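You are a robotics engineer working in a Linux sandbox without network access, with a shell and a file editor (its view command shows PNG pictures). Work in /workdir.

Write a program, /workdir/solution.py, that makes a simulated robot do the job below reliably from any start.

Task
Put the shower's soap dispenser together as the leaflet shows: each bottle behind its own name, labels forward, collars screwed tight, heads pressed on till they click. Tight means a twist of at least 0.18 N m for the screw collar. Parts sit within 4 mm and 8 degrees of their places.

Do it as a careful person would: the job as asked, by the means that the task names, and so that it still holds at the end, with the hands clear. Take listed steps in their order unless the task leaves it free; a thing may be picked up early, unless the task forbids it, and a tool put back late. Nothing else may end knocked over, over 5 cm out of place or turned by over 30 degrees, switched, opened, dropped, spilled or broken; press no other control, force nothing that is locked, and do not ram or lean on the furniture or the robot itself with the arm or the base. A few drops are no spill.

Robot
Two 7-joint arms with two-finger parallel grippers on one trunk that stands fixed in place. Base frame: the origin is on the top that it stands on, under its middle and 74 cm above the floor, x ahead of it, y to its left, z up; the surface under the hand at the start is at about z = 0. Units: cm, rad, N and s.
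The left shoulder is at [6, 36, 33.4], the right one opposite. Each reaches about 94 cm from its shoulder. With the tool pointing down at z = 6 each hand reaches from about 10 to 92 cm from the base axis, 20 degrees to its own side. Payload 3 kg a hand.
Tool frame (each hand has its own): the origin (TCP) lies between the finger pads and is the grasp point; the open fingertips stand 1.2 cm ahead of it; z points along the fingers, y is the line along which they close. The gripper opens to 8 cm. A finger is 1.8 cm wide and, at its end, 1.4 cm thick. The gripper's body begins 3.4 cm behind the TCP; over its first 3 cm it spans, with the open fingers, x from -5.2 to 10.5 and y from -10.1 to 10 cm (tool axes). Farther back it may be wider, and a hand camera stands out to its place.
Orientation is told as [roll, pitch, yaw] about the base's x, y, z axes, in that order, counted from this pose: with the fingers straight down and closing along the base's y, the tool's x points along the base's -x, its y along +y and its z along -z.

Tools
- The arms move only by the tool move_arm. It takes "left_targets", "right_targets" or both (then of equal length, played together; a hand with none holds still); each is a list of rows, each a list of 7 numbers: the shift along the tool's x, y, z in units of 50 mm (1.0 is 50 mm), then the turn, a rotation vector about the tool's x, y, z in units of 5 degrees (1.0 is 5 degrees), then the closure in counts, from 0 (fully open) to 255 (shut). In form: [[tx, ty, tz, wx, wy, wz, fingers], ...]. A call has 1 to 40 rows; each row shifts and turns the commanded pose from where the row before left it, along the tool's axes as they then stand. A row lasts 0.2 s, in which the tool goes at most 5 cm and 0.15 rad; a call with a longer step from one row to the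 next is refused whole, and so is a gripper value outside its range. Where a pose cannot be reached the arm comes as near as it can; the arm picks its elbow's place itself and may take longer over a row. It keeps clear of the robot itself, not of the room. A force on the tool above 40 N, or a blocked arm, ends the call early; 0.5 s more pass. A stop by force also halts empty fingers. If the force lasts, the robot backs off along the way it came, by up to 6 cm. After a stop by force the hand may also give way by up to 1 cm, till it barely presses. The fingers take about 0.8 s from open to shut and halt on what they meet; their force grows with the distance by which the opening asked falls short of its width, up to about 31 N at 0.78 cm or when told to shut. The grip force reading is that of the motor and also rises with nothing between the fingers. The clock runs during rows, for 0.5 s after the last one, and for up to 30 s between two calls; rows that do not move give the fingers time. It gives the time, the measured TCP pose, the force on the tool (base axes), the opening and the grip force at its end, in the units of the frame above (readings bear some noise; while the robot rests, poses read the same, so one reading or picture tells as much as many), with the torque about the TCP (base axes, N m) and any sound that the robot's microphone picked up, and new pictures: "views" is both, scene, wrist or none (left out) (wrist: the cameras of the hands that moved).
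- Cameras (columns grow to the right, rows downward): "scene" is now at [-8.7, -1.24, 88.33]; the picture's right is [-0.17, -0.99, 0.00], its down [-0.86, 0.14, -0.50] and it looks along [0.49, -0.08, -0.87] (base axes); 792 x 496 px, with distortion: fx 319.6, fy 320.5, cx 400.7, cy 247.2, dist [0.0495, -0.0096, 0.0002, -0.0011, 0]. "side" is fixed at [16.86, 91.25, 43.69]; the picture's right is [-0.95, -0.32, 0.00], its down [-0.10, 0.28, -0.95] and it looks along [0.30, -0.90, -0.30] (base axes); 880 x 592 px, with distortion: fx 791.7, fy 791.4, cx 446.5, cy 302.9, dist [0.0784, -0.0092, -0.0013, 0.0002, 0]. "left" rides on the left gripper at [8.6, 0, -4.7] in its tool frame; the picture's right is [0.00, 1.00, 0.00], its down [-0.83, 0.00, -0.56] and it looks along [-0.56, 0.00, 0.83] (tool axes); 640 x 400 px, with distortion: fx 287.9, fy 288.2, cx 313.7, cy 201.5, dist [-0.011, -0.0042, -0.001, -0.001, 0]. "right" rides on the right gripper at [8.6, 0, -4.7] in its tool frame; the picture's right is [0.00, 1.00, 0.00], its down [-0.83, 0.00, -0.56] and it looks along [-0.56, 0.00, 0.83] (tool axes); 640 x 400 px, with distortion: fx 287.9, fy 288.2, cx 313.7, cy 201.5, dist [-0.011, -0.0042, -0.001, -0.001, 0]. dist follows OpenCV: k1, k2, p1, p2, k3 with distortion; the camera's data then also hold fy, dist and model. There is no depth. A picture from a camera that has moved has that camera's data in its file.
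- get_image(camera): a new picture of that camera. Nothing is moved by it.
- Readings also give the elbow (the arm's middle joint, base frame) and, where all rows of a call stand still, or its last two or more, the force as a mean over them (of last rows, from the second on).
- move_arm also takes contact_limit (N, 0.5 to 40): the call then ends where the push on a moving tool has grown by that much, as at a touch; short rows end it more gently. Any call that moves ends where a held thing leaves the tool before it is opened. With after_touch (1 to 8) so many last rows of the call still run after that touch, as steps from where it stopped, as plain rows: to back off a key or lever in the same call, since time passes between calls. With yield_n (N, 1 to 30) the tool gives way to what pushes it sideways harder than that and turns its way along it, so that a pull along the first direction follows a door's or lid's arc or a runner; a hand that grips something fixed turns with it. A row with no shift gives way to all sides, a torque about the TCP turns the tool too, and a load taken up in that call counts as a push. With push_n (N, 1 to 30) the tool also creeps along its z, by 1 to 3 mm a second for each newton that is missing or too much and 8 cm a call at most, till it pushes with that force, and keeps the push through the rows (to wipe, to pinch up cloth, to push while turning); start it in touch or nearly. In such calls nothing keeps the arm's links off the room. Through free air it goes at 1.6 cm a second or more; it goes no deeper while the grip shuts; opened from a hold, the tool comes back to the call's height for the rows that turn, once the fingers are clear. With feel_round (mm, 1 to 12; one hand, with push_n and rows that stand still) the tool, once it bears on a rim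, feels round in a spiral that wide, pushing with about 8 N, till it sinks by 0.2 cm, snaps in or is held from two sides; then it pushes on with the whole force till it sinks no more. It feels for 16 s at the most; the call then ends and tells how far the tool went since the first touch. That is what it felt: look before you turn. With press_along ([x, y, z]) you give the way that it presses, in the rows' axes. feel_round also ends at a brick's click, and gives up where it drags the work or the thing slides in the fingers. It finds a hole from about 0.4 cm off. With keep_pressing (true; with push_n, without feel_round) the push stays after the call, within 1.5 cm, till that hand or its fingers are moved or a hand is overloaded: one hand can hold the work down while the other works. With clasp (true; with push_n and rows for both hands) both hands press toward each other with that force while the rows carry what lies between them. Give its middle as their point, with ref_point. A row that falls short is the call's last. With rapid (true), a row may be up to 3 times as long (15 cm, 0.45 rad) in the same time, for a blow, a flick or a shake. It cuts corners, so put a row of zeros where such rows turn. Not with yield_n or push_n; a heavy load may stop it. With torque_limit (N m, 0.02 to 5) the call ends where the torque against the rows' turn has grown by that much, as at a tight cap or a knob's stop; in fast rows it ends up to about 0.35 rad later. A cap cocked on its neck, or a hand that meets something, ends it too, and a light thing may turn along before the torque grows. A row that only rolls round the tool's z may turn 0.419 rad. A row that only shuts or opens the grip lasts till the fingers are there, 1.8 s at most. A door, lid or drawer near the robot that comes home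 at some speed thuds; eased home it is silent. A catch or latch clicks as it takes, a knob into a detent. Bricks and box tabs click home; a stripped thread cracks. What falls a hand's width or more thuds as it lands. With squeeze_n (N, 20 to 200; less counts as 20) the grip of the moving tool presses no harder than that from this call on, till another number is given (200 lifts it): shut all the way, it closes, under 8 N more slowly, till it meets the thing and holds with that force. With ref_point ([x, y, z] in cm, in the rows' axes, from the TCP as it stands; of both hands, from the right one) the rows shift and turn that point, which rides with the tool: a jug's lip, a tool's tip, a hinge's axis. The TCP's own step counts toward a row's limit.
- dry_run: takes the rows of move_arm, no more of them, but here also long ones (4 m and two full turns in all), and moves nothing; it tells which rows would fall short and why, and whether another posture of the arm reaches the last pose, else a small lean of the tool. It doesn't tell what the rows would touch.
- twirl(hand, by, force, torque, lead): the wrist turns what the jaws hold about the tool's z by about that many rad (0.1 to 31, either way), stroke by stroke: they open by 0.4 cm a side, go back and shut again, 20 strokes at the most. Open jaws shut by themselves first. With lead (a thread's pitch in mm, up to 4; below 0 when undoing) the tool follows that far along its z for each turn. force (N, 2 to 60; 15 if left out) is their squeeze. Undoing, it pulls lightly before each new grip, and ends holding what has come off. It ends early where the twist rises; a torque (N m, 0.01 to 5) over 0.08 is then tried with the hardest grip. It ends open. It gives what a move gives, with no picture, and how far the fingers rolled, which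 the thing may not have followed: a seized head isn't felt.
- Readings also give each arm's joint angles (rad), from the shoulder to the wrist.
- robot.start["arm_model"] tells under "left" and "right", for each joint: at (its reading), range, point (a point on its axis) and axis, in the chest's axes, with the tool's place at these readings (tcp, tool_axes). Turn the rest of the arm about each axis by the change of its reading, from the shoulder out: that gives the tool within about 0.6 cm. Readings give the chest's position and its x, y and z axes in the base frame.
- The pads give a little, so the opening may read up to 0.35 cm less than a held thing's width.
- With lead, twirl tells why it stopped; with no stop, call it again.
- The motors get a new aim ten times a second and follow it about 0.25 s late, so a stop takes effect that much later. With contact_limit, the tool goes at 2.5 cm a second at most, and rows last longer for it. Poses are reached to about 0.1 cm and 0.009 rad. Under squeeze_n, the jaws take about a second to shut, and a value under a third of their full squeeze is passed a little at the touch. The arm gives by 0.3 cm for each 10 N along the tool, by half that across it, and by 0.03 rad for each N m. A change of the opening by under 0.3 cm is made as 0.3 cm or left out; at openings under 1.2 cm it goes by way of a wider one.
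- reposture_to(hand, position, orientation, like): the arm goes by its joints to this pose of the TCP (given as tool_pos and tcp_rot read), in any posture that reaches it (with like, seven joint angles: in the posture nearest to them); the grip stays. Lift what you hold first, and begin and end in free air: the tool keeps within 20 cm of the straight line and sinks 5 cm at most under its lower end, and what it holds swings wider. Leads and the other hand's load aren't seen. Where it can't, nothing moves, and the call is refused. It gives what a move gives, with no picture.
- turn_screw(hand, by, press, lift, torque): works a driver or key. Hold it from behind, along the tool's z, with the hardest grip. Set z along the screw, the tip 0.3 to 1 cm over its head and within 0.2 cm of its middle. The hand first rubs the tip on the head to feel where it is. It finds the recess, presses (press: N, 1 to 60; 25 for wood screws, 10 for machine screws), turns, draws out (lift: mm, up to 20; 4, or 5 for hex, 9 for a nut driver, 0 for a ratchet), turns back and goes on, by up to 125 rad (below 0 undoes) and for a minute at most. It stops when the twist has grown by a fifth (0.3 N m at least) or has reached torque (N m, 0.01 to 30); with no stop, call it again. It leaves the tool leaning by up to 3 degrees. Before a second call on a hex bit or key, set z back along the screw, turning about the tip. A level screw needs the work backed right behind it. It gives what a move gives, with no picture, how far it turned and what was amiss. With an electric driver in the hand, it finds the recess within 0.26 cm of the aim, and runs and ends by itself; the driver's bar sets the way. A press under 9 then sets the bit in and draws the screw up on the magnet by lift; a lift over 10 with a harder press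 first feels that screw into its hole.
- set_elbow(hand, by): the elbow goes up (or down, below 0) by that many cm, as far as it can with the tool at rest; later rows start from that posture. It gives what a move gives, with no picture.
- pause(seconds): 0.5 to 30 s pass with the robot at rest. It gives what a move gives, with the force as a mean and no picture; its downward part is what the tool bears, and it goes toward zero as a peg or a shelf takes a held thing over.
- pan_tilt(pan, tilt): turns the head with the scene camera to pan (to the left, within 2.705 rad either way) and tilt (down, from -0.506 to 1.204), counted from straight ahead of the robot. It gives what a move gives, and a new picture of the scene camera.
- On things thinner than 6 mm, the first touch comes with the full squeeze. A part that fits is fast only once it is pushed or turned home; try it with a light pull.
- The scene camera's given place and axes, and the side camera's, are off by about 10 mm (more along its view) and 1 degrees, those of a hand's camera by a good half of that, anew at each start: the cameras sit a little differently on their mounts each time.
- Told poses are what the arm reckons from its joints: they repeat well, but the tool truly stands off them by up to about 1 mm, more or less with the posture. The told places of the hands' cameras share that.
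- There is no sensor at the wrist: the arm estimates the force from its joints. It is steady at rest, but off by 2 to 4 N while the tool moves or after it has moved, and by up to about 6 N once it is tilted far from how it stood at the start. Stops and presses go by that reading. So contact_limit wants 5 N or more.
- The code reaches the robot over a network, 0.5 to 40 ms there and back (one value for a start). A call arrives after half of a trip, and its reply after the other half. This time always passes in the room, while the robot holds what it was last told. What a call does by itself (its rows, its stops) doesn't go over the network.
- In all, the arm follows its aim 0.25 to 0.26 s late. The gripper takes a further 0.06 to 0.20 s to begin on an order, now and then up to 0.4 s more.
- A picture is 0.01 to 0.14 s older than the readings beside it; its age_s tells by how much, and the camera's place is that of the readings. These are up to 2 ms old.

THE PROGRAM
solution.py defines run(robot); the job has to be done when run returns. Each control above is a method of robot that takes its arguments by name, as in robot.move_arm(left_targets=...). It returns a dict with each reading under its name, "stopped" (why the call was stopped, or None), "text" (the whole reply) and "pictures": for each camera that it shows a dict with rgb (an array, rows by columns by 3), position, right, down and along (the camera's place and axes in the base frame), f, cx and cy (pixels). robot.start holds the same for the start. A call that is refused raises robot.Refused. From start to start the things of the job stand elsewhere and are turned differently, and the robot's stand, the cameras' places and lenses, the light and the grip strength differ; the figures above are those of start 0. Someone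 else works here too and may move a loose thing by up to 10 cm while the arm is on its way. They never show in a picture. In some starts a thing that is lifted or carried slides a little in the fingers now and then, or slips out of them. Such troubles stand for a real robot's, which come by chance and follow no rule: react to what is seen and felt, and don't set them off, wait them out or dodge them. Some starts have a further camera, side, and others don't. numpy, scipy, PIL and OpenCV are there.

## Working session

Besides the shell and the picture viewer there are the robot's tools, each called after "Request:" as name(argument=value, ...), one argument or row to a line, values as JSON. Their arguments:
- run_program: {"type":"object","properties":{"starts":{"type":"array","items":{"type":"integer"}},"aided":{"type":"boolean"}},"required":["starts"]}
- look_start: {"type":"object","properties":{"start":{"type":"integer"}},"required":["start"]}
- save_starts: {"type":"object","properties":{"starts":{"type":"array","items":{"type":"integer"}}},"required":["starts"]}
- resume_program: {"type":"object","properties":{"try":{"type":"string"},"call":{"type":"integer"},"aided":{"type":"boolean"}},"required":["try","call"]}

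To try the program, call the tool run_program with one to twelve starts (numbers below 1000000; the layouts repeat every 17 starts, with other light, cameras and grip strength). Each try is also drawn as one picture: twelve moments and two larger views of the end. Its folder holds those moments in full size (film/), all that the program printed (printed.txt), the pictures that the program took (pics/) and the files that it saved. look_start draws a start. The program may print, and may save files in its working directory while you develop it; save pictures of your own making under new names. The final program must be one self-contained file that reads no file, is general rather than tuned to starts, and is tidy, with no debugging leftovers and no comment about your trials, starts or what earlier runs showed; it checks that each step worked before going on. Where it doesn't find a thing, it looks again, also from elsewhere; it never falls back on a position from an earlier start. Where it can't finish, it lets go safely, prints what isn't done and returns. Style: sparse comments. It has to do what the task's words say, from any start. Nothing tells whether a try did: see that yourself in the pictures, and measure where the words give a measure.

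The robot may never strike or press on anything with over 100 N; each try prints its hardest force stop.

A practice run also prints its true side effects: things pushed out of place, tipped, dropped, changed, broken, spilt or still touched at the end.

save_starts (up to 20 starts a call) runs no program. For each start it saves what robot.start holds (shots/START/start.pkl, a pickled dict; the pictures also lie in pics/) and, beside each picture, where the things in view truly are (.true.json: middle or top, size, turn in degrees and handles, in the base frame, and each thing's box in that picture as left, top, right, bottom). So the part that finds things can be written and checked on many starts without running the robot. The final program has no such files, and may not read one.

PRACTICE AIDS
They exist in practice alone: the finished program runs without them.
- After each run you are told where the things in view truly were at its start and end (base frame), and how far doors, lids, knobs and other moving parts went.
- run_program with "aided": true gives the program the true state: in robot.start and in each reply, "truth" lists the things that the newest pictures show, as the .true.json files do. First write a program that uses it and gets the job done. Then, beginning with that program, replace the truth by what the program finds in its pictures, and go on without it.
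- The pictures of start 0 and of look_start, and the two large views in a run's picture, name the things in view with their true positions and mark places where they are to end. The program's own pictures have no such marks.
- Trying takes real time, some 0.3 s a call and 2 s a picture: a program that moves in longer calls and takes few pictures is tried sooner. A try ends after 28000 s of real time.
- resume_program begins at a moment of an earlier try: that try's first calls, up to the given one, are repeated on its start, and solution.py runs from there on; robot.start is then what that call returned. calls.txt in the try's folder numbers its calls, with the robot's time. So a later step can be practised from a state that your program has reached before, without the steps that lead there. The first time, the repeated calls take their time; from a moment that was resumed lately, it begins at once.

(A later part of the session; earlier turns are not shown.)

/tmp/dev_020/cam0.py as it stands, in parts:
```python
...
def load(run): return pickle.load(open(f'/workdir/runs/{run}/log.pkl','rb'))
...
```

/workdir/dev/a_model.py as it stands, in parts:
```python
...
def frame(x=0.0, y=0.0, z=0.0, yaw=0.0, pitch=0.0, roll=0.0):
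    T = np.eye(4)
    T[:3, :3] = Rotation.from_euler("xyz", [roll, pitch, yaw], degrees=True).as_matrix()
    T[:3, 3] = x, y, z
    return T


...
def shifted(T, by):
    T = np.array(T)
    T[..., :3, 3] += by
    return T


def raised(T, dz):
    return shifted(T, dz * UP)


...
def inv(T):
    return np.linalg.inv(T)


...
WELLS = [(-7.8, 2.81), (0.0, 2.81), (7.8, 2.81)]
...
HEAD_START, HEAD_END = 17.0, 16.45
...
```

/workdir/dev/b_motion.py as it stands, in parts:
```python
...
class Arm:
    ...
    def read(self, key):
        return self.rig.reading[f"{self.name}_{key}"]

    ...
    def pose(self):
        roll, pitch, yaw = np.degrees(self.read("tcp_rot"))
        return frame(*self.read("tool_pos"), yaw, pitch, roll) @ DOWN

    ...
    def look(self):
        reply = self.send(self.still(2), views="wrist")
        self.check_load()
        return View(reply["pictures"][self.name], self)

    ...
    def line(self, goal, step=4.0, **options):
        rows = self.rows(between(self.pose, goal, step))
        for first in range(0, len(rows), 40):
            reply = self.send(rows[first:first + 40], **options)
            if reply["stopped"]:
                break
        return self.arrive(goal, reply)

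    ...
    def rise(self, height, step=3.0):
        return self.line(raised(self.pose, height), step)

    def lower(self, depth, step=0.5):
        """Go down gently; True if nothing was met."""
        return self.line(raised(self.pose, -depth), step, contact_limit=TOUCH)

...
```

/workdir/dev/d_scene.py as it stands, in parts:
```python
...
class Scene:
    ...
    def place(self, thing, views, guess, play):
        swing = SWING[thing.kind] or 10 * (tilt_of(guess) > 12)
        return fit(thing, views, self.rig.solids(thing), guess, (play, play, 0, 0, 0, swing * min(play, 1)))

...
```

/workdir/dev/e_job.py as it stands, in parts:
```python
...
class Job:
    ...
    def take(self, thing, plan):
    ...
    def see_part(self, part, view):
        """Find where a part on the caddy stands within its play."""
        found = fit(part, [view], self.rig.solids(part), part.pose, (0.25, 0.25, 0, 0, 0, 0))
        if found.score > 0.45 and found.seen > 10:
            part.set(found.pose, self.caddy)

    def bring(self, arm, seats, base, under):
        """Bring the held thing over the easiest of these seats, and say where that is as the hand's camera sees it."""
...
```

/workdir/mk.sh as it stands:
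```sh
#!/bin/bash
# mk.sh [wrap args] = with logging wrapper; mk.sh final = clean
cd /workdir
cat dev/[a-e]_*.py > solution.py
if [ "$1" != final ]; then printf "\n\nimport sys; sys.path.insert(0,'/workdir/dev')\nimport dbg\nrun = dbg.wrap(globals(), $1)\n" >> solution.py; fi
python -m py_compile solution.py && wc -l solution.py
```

Request:
resume_program(
  try="031_start66",
  call=598,
  aided=true,
)

```text
start 66: the program ran to its end; ended at 1279 s after 21 calls; force stops 0; side effects: pump head1 is still touched; picture: runs/035_start66/film.png
truly, at the start (base frame, cm): dispenser caddy middle [30.6, 11.7, 1.8], turned 110.0 degrees; drip tray middle [14.7, 10.9, 1.1], turned -84.0 degrees; green dispenser bottle middle [23.0, 45.1, 6.1], turned 46.0 degrees; dip pump middle [43.3, -8.7, 8.8], turned -106.0 degrees; orange dispenser bottle middle [26.5, 31.5, 6.1], turned -105.0 degrees; dip pump middle [41.6, -14.5, 8.8], turned -106.0 degrees; blue dispenser bottle middle [37.5, 33.5, 6.1], turned 116.0 degrees; dip pump middle [40.0, -20.2, 8.8], turned -106.0 degrees; screw collar middle [29.5, -12.5, 1.0], turned 95.0 degrees; pump head middle [24.3, -5.1, 1.1], turned -87.0 degrees; screw collar middle [30.4, -19.2, 1.0], turned 67.0 degrees; pump head middle [4.6, -11.3, 1.1], turned -86.0 degrees; screw collar middle [27.2, -24.8, 1.0], turned 90.0 degrees; pump head middle [8.5, -22.1, 1.1], turned -119.0 degrees; leaflet middle [58.8, 26.4, 13.3], turned -94.0 degrees; pump stand middle [41.6, -14.5, 6.1], turned -106.0 degrees
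truly, at the end (base frame, cm): dispenser caddy middle [30.6, 11.7, 1.8], turned 110.0 degrees; drip tray middle [33.7, 12.8, 3.9], turned 110.0 degrees; green dispenser bottle middle [30.7, 3.4, 7.1], turned 111.0 degrees; dip pump middle [25.2, 17.9, 9.8], turned 90.0 degrees; orange dispenser bottle middle [27.9, 10.8, 7.1], turned 110.0 degrees; dip pump middle [27.9, 10.8, 9.8], turned -71.0 degrees; blue dispenser bottle middle [25.2, 17.9, 7.1], turned 110.0 degrees; dip pump middle [30.6, 3.3, 9.8], turned -90.0 degrees; screw collar middle [30.7, 3.4, 12.8], turned 106.0 degrees; pump head middle [32.0, 3.8, 17.6], turned 109.0 degrees; screw collar middle [27.8, -10.1, 1.0], turned -34.0 degrees; pump head middle [29.3, 11.4, 17.8], turned 111.0 degrees; screw collar middle [27.8, 10.8, 12.7], turned 42.0 degrees; pump head middle [8.5, -22.1, 1.1], turned -119.0 degrees; pump stand middle [41.4, -14.4, 6.1], turned -105.0 degrees; leaflet middle [58.8, 26.4, 13.3], turned -94.0 degrees
start [27.78, 10.81, 20.1] [0.3, -1.3, -0.2]  bo [27.9, 10.7, 7.1] 112/0 pu [28.0, 10.7, 9.8] -69/0 he [29.2, 11.3, 19.3] 111/2 co [27.9, 10.7, 12.7] 44/0
0 [27.77, 10.83, 19.91] [0.4, -2.1, -0.9]  bo [27.9, 10.7, 7.1] 112/0 pu [28.0, 10.7, 9.8] -69/0 he [29.2, 11.3, 19.1] 111/2 co [27.9, 10.7, 12.7] 44/0
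1 [27.76, 10.83, 19.68] [-1.1, -1.2, 0.2]  bo [27.9, 10.7, 7.1] 112/0 pu [28.0, 10.7, 9.8] -69/0 he [29.2, 11.3, 18.9] 111/2 co [27.9, 10.7, 12.7] 44/0
2 [27.76, 10.84, 19.44] [-0.9, -1.7, -0.2]  bo [27.9, 10.7, 7.1] 112/0 pu [28.0, 10.7, 9.8] -69/0 he [29.2, 11.4, 18.6] 111/2 co [27.9, 10.7, 12.7] 44/0
3 [27.78, 10.84, 19.29] [-0.9, -1.3, 0.2]  bo [27.9, 10.7, 7.1] 112/0 pu [28.0, 10.7, 9.8] -69/0 he [29.2, 11.4, 18.4] 111/2 co [27.9, 10.7, 12.7] 44/0
4 [27.87, 10.84, 19.07] [-0.8, -0.6, -0.9]  bo [27.9, 10.7, 7.1] 111/0 pu [27.9, 10.8, 9.8] -70/0 he [29.3, 11.4, 18.2] 111/2 co [27.9, 10.8, 12.8] 43/0
5 [27.81, 10.85, 18.95] [-0.1, -1.5, 2.3]  bo [27.9, 10.8, 7.1] 111/0 pu [27.9, 10.8, 9.8] -70/0 he [29.3, 11.4, 18.1] 111/2 co [27.8, 10.8, 12.8] 43/0
6 [27.82, 10.87, 18.86] [-0.5, -2.0, 3.8]  bo [27.9, 10.8, 7.1] 111/0 pu [27.9, 10.8, 9.8] -70/0 he [29.3, 11.4, 18.1] 111/2 co [27.8, 10.8, 12.8] 42/0
0 [27.83, 10.83, 18.79] [-0.5, -2.1, 8.5]  bo [27.9, 10.8, 7.1] 110/0 pu [27.9, 10.8, 9.8] -71/0 he [29.3, 11.3, 18.0] 111/2 co [27.8, 10.8, 12.7] 42/0
1 [27.83, 10.86, 18.66] [-1.0, -2.8, 11.9]  bo [27.8, 10.8, 7.1] 110/0 pu [27.9, 10.8, 9.8] -71/0 he [29.3, 11.4, 17.8] 111/2 co [27.8, 10.8, 12.7] 42/0
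2 [27.84, 10.84, 18.6] [-1.5, -3.7, 15.8]  bo [27.9, 10.8, 7.1] 110/0 pu [27.9, 10.8, 9.8] -71/0 he [29.3, 11.4, 17.8] 111/2 co [27.8, 10.8, 12.7] 42/0
```

```bash
cd /workdir && cat > dev/x1.py <<'E'
rng=np.random.default_rng(1)
th,plan=self.planner.plan(sc.heads,sc.caddy.pose@frame(*WELLS[0],HEAD_END));self.take(th,plan);arm=plan.arm
def tru(p):
    T={t['name'].split()[-1]:t for t in rig.reading.get('truth',[]) if np.hypot(t['centre'][0]-p[0],t['centre'][1]-p[1])<2.5 and 'caddy' not in t['name']}
    return T
def rel(T): return round((T['collar']['yaw']-T['bottle']['yaw'])%360) if 'collar' in T and 'bottle' in T else -1
for k in range(3):
    seat=frame(*WELLS[k],HEAD_END);pump=min(sc.pumps,key=lambda p:abs(p.place[0,3]-WELLS[k][0]))
    goal=self.bring(arm,[(seat,0.0)],sc.caddy,pump);p=goal[:2,3];ref=rel(tru(p));log('PRINT well',k,'ref',ref)
    for n,off in enumerate(np.repeat([0,.1,.15,.2,.25,.3,.35,.45],4)):
        arm.line(raised(goal,5.0)@inv(th.place),2.0);v=arm.look();self.see_part(pump,v);goal=shifted(goal,(pump.pose-goal)[:3,3]*[1,1,0])
        a=rng.uniform(0,360);there=shifted(goal,off*frame(yaw=a)[:3,0])
        arm.line(raised(there,1.8)@inv(th.place),2.0)
        g=raised(there,HEAD_START-HEAD_END)
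        arm.lower(th.pose[2,3]-g[2,3]+0.065,0.2);F=arm.read('contact_force');z=th.pose[2,3]
        arm.look();T=tru(p);r=rel(T)
        log(f"PRINT off {off} dir {a:.0f} z {z:.2f} F {F} rel {r}",*[f"{n[:2]} {t['centre']} {t['yaw']:.0f}/{t['tilt']}" for n,t in T.items() if n in('bottle','collar')])
        arm.rise(1.5,1.0)
        if abs((r-ref+180)%360-180)>8 and r>=0: break
    arm.rise(5)
E
python - <<'E'
import pickle
L=pickle.load(open('/workdir/runs/028_start42/log.pkl','rb'));print([(i,e['call']) for i,e in enumerate(L) if 368<e['call']<380])
E
./mk.sh "resume=('028_start42',95,open('/workdir/dev/x1.py').read())"
```

```text
[(94, 372), (95, 375), (96, 379)]
1794 solution.py
```

```bash
cd /workdir && ./mk.sh "resume=('028_start42',94,open('/workdir/dev/x1.py').read())"
```

```text
1794 solution.py
```

Request:
resume_program(
  try="028_start42",
  call=372,
  aided=true,
)

```text
start 42: the program ran to its end; ended at 1577 s after 627 calls; force stops 3, the hardest at 46 N; side effects: none; picture: runs/036_start42/film.png
truly, at the start (base frame, cm): dispenser caddy middle [40.5, 0.8, 1.8], turned -65.0 degrees; drip tray middle [18.3, 12.4, 1.1], turned -95.0 degrees; green dispenser bottle middle [37.8, 20.5, 6.1], turned -85.0 degrees; dip pump middle [50.2, -23.1, 8.8], turned -73.0 degrees; orange dispenser bottle middle [32.5, 30.1, 6.1], turned -102.0 degrees; dip pump middle [51.9, -28.8, 8.8], turned -73.0 degrees; blue dispenser bottle middle [45.7, 26.0, 6.1], turned -15.0 degrees; dip pump middle [53.7, -34.6, 8.8], turned -73.0 degrees; screw collar middle [35.5, -21.2, 1.0], turned 101.0 degrees; pump head middle [16.6, -11.4, 1.1], turned -126.0 degrees; screw collar middle [40.1, -31.5, 1.0], turned 82.0 degrees;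 pump head middle [24.2, -23.4, 1.1], turned -72.0 degrees; screw collar middle [33.3, -28.7, 1.0], turned 104.0 degrees; pump head middle [24.1, -29.4, 1.1], turned -109.0 degrees; pump stand middle [51.9, -28.8, 6.1], turned -73.0 degrees; leaflet middle [65.5, 33.4, 13.3], turned -87.0 degrees
truly, at the end (base frame, cm): dispenser caddy middle [40.5, 0.8, 1.8], turned -65.0 degrees; drip tray middle [37.3, -0.5, 3.9], turned 115.0 degrees; green dispenser bottle middle [28.8, 15.7, 3.8], turned 35.0 degrees; dip pump middle [43.4, 23.7, 8.8], turned -70.0 degrees; orange dispenser bottle middle [43.1, 2.0, 7.1], turned -65.0 degrees; dip pump middle [43.1, 2.0, 9.8], turned -37.0 degrees; blue dispenser bottle middle [43.4, 23.8, 6.1], turned -80.0 degrees; dip pump middle [30.3, 13.5, 4.3], turned 49.0 degrees; screw collar middle [32.0, 11.2, 5.1], turned -142.0 degrees; pump head middle [16.6, -11.4, 1.1], turned -126.0 degrees; screw collar middle [43.4, 23.8, 11.7], turned 84.0 degrees; pump head middle [42.0, 24.5, 16.3], turned -119.0 degrees; screw collar middle [43.1, 2.0, 12.7], turned 125.0 degrees; pump head middle [24.1, -29.4, 1.1], turned -109.0 degrees
```

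```bash
cd /workdir && grep -E "PRINT|> take|Error" runs/036_start42/log.txt | sed 's/^\[[^]]*\] //; s/PRINT //' | cut -c1-150
```

```text
> take head left cost 2.6 at [ 25.5 -23.1   0. ] lean 0 tilt 0 rel 0 w 2.15 direct True
well 0 ref 186
off 0.0 dir 184 z 17.09 F [0.4, -1.3, 2.8] rel 186 bo [39.8, 9.0, 7.1] -65/0 co [39.8, 9.0, 12.7] 121/0
off 0.0 dir 342 z 17.10 F [1.4, 0.0, 2.4] rel 185 bo [39.8, 9.1, 7.1] -65/0 co [39.8, 9.1, 12.7] 120/0
off 0.0 dir 52 z 17.08 F [1.2, 0.6, 2.3] rel 185 bo [39.8, 9.0, 7.1] -65/0 co [39.8, 9.1, 12.7] 120/0
off 0.0 dir 342 z 17.08 F [0.8, -1.8, 1.4] rel 185 bo [39.8, 9.0, 7.1] -65/0 co [39.8, 9.0, 12.7] 120/0
off 0.1 dir 112 z 17.10 F [0.3, 0.3, 2.7] rel 186 bo [39.8, 9.1, 7.1] -66/0 co [39.8, 9.1, 12.7] 120/0
off 0.1 dir 152 z 17.12 F [1.2, 0.1, 1.7] rel 185 bo [39.8, 9.1, 7.1] -65/1 co [39.8, 9.1, 12.8] 120/1
off 0.1 dir 298 z 17.08 F [0.4, 0.4, 1.1] rel 186 bo [39.8, 9.0, 7.1] -66/0 co [39.8, 9.0, 12.8] 120/0
off 0.1 dir 147 z 17.10 F [0.9, -1.4, 0.8] rel 186 bo [39.8, 9.1, 7.1] -65/0 co [39.7, 9.1, 12.8] 121/0
off 0.15 dir 198 z 17.09 F [0.9, -0.3, 1.9] rel 186 bo [39.8, 9.1, 7.1] -66/0 co [39.7, 9.1, 12.8] 120/0
off 0.15 dir 10 z 17.08 F [0.0, -1.3, 1.8] rel 185 bo [39.9, 9.1, 7.1] -65/0 co [40.0, 9.1, 12.8] 120/0
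off 0.15 dir 271 z 17.10 F [0.0, 0.3, 1.3] rel 186 bo [39.8, 9.0, 7.1] -65/1 co [39.8, 9.0, 12.8] 121/1
off 0.15 dir 194 z 17.09 F [1.0, -0.4, 1.7] rel 186 bo [39.8, 9.0, 7.1] -65/0 co [39.7, 9.0, 12.8] 121/0
off 0.2 dir 119 z 17.09 F [0.6, -2.2, 2.7] rel 185 bo [39.8, 9.1, 7.1] -65/1 co [39.7, 9.2, 12.8] 120/1
off 0.2 dir 284 z 17.09 F [1.1, 0.5, 0.7] rel 185 bo [39.9, 9.0, 7.1] -65/0 co [39.9, 9.0, 12.8] 120/0
off 0.2 dir 109 z 17.11 F [0.2, -1.2, 1.5] rel 185 bo [39.8, 9.2, 7.1] -65/1 co [39.8, 9.2, 12.8] 120/1
off 0.2 dir 163 z 17.12 F [2.0, -1.0, 2.1] rel 185 bo [39.8, 9.1, 7.1] -65/1 co [39.7, 9.1, 12.8] 120/1
off 0.25 dir 48 z 17.10 F [0.2, -1.0, 0.5] rel 186 bo [39.9, 9.1, 7.1] -66/1 co [39.9, 9.2, 12.8] 120/1
off 0.25 dir 145 z 17.08 F [0.5, -1.1, 2.4] rel 186 bo [39.8, 9.1, 7.1] -66/1 co [39.7, 9.2, 12.8] 120/1
off 0.25 dir 73 z 17.09 F [2.8, -0.2, -0.8] rel 185 bo [39.9, 9.2, 7.1] -65/1 co [39.9, 9.3, 12.8] 120/1
off 0.25 dir 94 z 17.07 F [0.3, -0.6, 2.3] rel 185 bo [39.8, 9.2, 7.1] -65/1 co [39.8, 9.3, 12.8] 120/1
off 0.3 dir 270 z 18.95 F [0.9, -0.5, -0.4] rel 185 bo [39.9, 8.7, 9.7] -65/0 co [39.9, 8.7, 15.3] 120/0
off 0.3 dir 101 z 16.89 F [0.3, -0.2, -0.6] rel 185 bo [39.8, 9.2, 7.6] -65/1 co [39.7, 9.3, 13.3] 120/1
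off 0.3 dir 175 z 16.93 F [0.0, 0.7, -1.9] rel 185 bo [39.6, 9.1, 7.7] -65/1 co [39.5, 9.1, 13.3] 120/1
off 0.3 dir 353 z 18.91 F [0.9, -0.6, 0.4] rel 186 bo [40.3, 9.1, 9.6] -65/1 co [40.2, 9.1, 15.3] 121/1
off 0.35 dir 346 z 18.90 F [-1.1, -0.1, -0.5] rel 186 bo [40.3, 9.2, 9.7] -65/1 co [40.2, 9.1, 15.3] 121/1
off 0.35 dir 261 z 16.93 F [0.8, -0.7, -1.4] rel 185 bo [39.8, 9.0, 7.7] -65/1 co [39.8, 8.9, 13.3] 120/1
off 0.35 dir 195 z 16.92 F [0.8, -0.8, -0.9] rel 186 bo [39.7, 9.1, 7.7] -65/1 co [39.6, 9.1, 13.4] 121/1
off 0.35 dir 100 z 16.90 F [0.6, -0.6, 0.2] rel 186 bo [39.8, 9.3, 7.7] -65/1 co [39.8, 9.4, 13.3] 121/1
off 0.45 dir 58 z 16.98 F [0.1, -0.6, -2.9] rel 186 bo [39.9, 9.3, 7.7] -65/1 co [39.9, 9.4, 13.4] 121/1
off 0.45 dir 349 z 18.93 F [0.2, -0.1, 0.5] rel 186 bo [40.1, 8.8, 9.7] -66/1 co [40.1, 8.9, 15.4] 120/1
off 0.45 dir 186 z 18.85 F [0.4, -1.8, -0.4] rel 186 bo [39.1, 9.0, 9.7] -65/1 co [39.2, 9.0, 15.3] 121/1
off 0.45 dir 42 z 16.90 F [1.0, -0.4, -0.4] rel 186 bo [39.9, 9.2, 7.7] -65/1 co [40.0, 9.3, 13.4] 121/1
well 1 ref 190
off 0.0 dir 224 z 17.22 F [0.4, -0.2, 4.6] rel 190 bo [43.2, 1.7, 7.2] -65/4 co [43.4, 1.3, 12.9] 125/4
off 0.0 dir 280 z 17.22 F [0.6, 0.3, -0.7] rel 190 bo [43.2, 1.7, 7.3] -65/5 co [43.4, 1.3, 12.9] 125/5
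off 0.0 dir 221 z 17.21 F [0.4, 1.0, 0.6] rel 190 bo [43.2, 1.7, 7.3] -65/5 co [43.4, 1.2, 12.9] 125/5
off 0.0 dir 330 z 17.22 F [-0.5, 0.2, 4.9] rel 190 bo [43.2, 1.7, 7.3] -65/5 co [43.4, 1.3, 12.9] 125/5
off 0.1 dir 14 z 17.21 F [-2.0, 0.1, 5.1] rel 190 bo [43.3, 1.7, 7.3] -65/5 co [43.4, 1.3, 12.9] 125/5
off 0.1 dir 190 z 17.21 F [1.1, 0.0, 0.7] rel 190 bo [43.2, 1.7, 7.3] -65/5 co [43.4, 1.3, 12.9] 125/5
off 0.1 dir 165 z 17.21 F [-0.3, 1.2, -0.9] rel 190 bo [43.2, 1.7, 7.3] -65/5 co [43.4, 1.3, 12.9] 125/5
off 0.1 dir 22 z 17.21 F [-0.9, 0.4, 0.4] rel 190 bo [43.2, 1.7, 7.3] -65/5 co [43.4, 1.2, 12.9] 125/5
off 0.15 dir 231 z 17.20 F [0.2, 0.7, 0.1] rel 190 bo [43.2, 1.7, 7.3] -65/5 co [43.4, 1.3, 12.9] 125/5
off 0.15 dir 307 z 17.21 F [1.1, 0.5, 1.3] rel 190 bo [43.2, 1.7, 7.3] -65/5 co [43.4, 1.2, 12.9] 125/5
off 0.15 dir 213 z 17.21 F [-0.1, -0.4, 1.5] rel 190 bo [43.2, 1.7, 7.3] -65/5 co [43.4, 1.2, 12.9] 125/5
off 0.15 dir 94 z 17.21 F [0.0, 1.4, 0.0] rel 190 bo [43.2, 1.7, 7.3] -65/5 co [43.4, 1.2, 12.9] 125/5
off 0.2 dir 302 z 17.21 F [-1.4, 0.5, 0.7] rel 190 bo [43.2, 1.6, 7.3] -65/5 co [43.4, 1.2, 12.9] 125/5
off 0.2 dir 183 z 17.21 F [0.2, 0.1, -0.1] rel 190 bo [43.2, 1.7, 7.3] -65/5 co [43.4, 1.2, 12.9] 125/5
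off 0.2 dir 184 z 17.21 F [0.4, 1.0, 0.6] rel 190 bo [43.2, 1.6, 7.3] -65/5 co [43.4, 1.2, 12.9] 125/5
off 0.2 dir 271 z 17.20 F [0.2, 1.2, 4.4] rel 190 bo [43.2, 1.6, 7.3] -65/5 co [43.4, 1.2, 12.9] 125/5
off 0.25 dir 53 z 17.21 F [0.3, 0.7, -1.4] rel 190 bo [43.2, 1.6, 7.3] -65/5 co [43.4, 1.2, 12.9] 125/5
off 0.25 dir 295 z 17.20 F [0.4, 1.8, -0.4] rel 190 bo [43.2, 1.6, 7.3] -65/5 co [43.3, 1.2, 12.9] 125/5
off 0.25 dir 246 z 17.22 F [-0.5, -0.3, 0.1] rel 190 bo [43.2, 1.6, 7.3] -65/5 co [43.4, 1.2, 12.9] 125/5
off 0.25 dir 283 z 17.20 F [0.7, -0.2, 0.1] rel 190 bo [43.2, 1.6, 7.3] -65/5 co [43.4, 1.2, 12.9] 125/5
off 0.3 dir 69 z 17.15 F [1.0, 3.1, 0.6] rel 190 bo [43.2, 1.6, 7.3] -65/5 co [43.3, 1.2, 12.9] 125/5
off 0.3 dir 289 z 17.21 F [-0.3, -0.5, 1.0] rel 190 bo [43.2, 1.6, 7.3] -65/5 co [43.4, 1.2, 12.9] 125/5
off 0.3 dir 69 z 17.12 F [-1.0, 0.0, 0.2] rel 190 bo [43.2, 1.6, 7.3] -65/5 co [43.4, 1.2, 12.9] 125/5
off 0.3 dir 29 z 17.20 F [0.0, 0.9, -1.0] rel 190 bo [43.2, 1.6, 7.3] -65/5 co [43.4, 1.2, 12.9] 125/5
off 0.35 dir 308 z 17.19 F [-0.2, 0.9, 1.7] rel 190 bo [43.2, 1.6, 7.3] -65/5 co [43.4, 1.2, 12.9] 125/5
off 0.35 dir 310 z 17.19 F [0.4, -0.4, -0.3] rel 190 bo [43.2, 1.6, 7.3] -65/5 co [43.4, 1.2, 12.9] 125/5
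off 0.35 dir 316 z 17.20 F [0.9, 0.9, 1.1] rel 190 bo [43.2, 1.6, 7.3] -65/5 co [43.4, 1.2, 12.9] 125/5
off 0.35 dir 170 z 17.11 F [0.1, 0.6, 1.7] rel 190 bo [43.2, 1.6, 7.3] -65/5 co [43.4, 1.2, 12.9] 125/5
off 0.45 dir 99 z 17.14 F [1.0, -0.5, 1.0] rel 190 bo [43.2, 1.7, 7.2] -65/4 co [43.3, 1.3, 12.9] 125/4
off 0.45 dir 3 z 17.19 F [0.2, 0.6, 0.7] rel 190 bo [43.2, 1.6, 7.3] -65/5 co [43.4, 1.2, 12.9] 125/5
off 0.45 dir 232 z 17.25 F [-0.8, 0.5, 0.1] rel 190 bo [43.2, 1.6, 7.3] -65/5 co [43.4, 1.2, 12.9] 125/5
off 0.45 dir 259 z 17.23 F [0.2, 1.7, -0.6] rel 190 bo [43.2, 1.6, 7.3] -65/5 co [43.4, 1.2, 12.9] 125/5
well 2 ref 164
off 0.0 dir 301 z 16.95 F [1.2, -0.7, 1.6] rel 164 bo [46.2, -5.1, 7.1] -65/1 co [46.2, -5.1, 12.8] 99/1
off 0.0 dir 101 z 16.95 F [2.0, 0.0, 1.5] rel 164 bo [46.3, -5.2, 7.1] -65/1 co [46.2, -5.2, 12.8] 99/1
off 0.0 dir 77 z 16.96 F [0.6, -0.3, -0.1] rel 164 bo [46.3, -5.1, 7.1] -65/0 co [46.2, -5.2, 12.8] 99/0
off 0.0 dir 230 z 16.98 F [0.7, 0.7, -0.9] rel 165 bo [46.2, -5.1, 7.1] -65/1 co [46.2, -5.2, 12.8] 100/1
off 0.1 dir 290 z 17.00 F [1.8, -0.5, -1.7] rel 164 bo [46.3, -5.2, 7.2] -65/1 co [46.2, -5.2, 12.8] 99/1
off 0.1 dir 347 z 16.99 F [0.1, 0.5, -1.0] rel 164 bo [46.3, -5.2, 7.1] -65/0 co [46.3, -5.2, 12.8] 99/0
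off 0.1 dir 54 z 16.97 F [-0.9, 0.0, -0.4] rel 164 bo [46.3, -5.1, 7.1] -65/0 co [46.3, -5.1, 12.8] 99/0
off 0.1 dir 174 z 17.01 F [1.5, 0.1, -1.4] rel 164 bo [46.3, -5.1, 7.1] -65/1 co [46.2, -5.2, 12.8] 99/1
off 0.15 dir 322 z 16.99 F [-0.4, -0.5, -0.8] rel 164 bo [46.3, -5.2, 7.1] -65/1 co [46.2, -5.3, 12.8] 99/1
off 0.15 dir 152 z 17.01 F [0.5, 0.0, -0.4] rel 164 bo [46.2, -5.1, 7.2] -65/1 co [46.1, -5.1, 12.8] 99/1
off 0.15 dir 212 z 17.02 F [-0.9, 1.2, -1.0] rel 165 bo [46.2, -5.1, 7.2] -66/1 co [46.1, -5.2, 12.8] 99/1
off 0.15 dir 9 z 16.99 F [0.7, -0.9, -1.8] rel 165 bo [46.3, -5.2, 7.1] -66/0 co [46.3, -5.2, 12.8] 99/0
off 0.2 dir 242 z 17.02 F [0.7, 0.8, 1.4] rel 164 bo [46.2, -5.2, 7.1] -65/1 co [46.1, -5.2, 12.8] 99/1
off 0.2 dir 331 z 17.06 F [0.4, 0.1, -0.3] rel 164 bo [46.3, -5.2, 7.1] -65/1 co [46.3, -5.3, 12.8] 99/1
off 0.2 dir 298 z 17.00 F [-0.1, 0.3, -0.3] rel 164 bo [46.3, -5.2, 7.1] -65/1 co [46.3, -5.3, 12.8] 99/1
off 0.2 dir 319 z 16.99 F [1.5, -0.4, -0.2] rel 164 bo [46.3, -5.2, 7.1] -65/0 co [46.3, -5.2, 12.8] 99/0
off 0.25 dir 238 z 17.02 F [-0.5, 0.0, -1.8] rel 164 bo [46.2, -5.2, 7.2] -65/2 co [46.1, -5.3, 12.8] 99/2
off 0.25 dir 88 z 17.01 F [1.1, 0.1, -0.9] rel 164 bo [46.3, -5.0, 7.1] -65/1 co [46.2, -5.0, 12.8] 99/1
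off 0.25 dir 277 z 17.02 F [-0.1, -0.7, -0.4] rel 164 bo [46.3, -5.3, 7.2] -65/1 co [46.2, -5.4, 12.8] 99/1
off 0.25 dir 76 z 17.00 F [0.4, 0.5, 0.3] rel 164 bo [46.3, -5.0, 7.1] -65/1 co [46.2, -5.0, 12.8] 99/1
off 0.3 dir 299 z 17.02 F [-0.1, 1.2, -0.6] rel 164 bo [46.3, -5.2, 7.2] -65/1 co [46.3, -5.3, 12.8] 99/1
off 0.3 dir 23 z 17.05 F [0.1, 1.4, -1.6] rel 164 bo [46.3, -5.1, 7.2] -65/0 co [46.3, -5.1, 12.9] 99/0
off 0.3 dir 297 z 17.04 F [0.0, -0.3, -0.3] rel 164 bo [46.3, -5.2, 7.2] -65/1 co [46.3, -5.4, 12.8] 99/1
off 0.3 dir 59 z 17.01 F [-0.2, -0.6, 0.2] rel 164 bo [46.4, -5.0, 7.1] -65/1 co [46.3, -4.9, 12.8] 99/1
off 0.35 dir 135 z 17.06 F [1.8, 0.2, -0.1] rel 164 bo [46.1, -5.1, 7.2] -65/2 co [46.0, -5.0, 12.8] 99/2
off 0.35 dir 114 z 17.03 F [0.6, 0.5, 1.2] rel 164 bo [46.2, -5.0, 7.2] -65/2 co [46.1, -4.9, 12.8] 99/2
off 0.35 dir 249 z 18.86 F [0.5, -0.6, 0.8] rel 164 bo [46.1, -5.5, 9.7] -65/0 co [46.0, -5.5, 15.3] 99/0
off 0.35 dir 64 z 16.91 F [0.3, -1.3, -1.0] rel 165 bo [46.4, -5.0, 7.8] -66/1 co [46.4, -4.9, 13.4] 99/1
off 0.45 dir 143 z 18.80 F [1.3, -0.7, -0.8] rel 165 bo [45.9, -5.2, 9.7] -66/2 co [46.0, -5.1, 15.3] 99/2
off 0.45 dir 2 z 16.92 F [0.9, -0.7, -2.1] rel 165 bo [46.4, -5.2, 7.8] -66/1 co [46.5, -5.2, 13.4] 99/1
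off 0.45 dir 94 z 18.78 F [0.1, 0.0, -0.8] rel 164 bo [45.9, -4.9, 9.6] -66/2 co [46.1, -4.8, 15.3] 98/2
off 0.45 dir 152 z 18.78 F [1.0, -1.2, 0.6] rel 165 bo [45.4, -5.1, 9.6] -67/2 co [45.6, -5.0, 15.3] 98/2
the arm keeps meeting something that has not been seen
```

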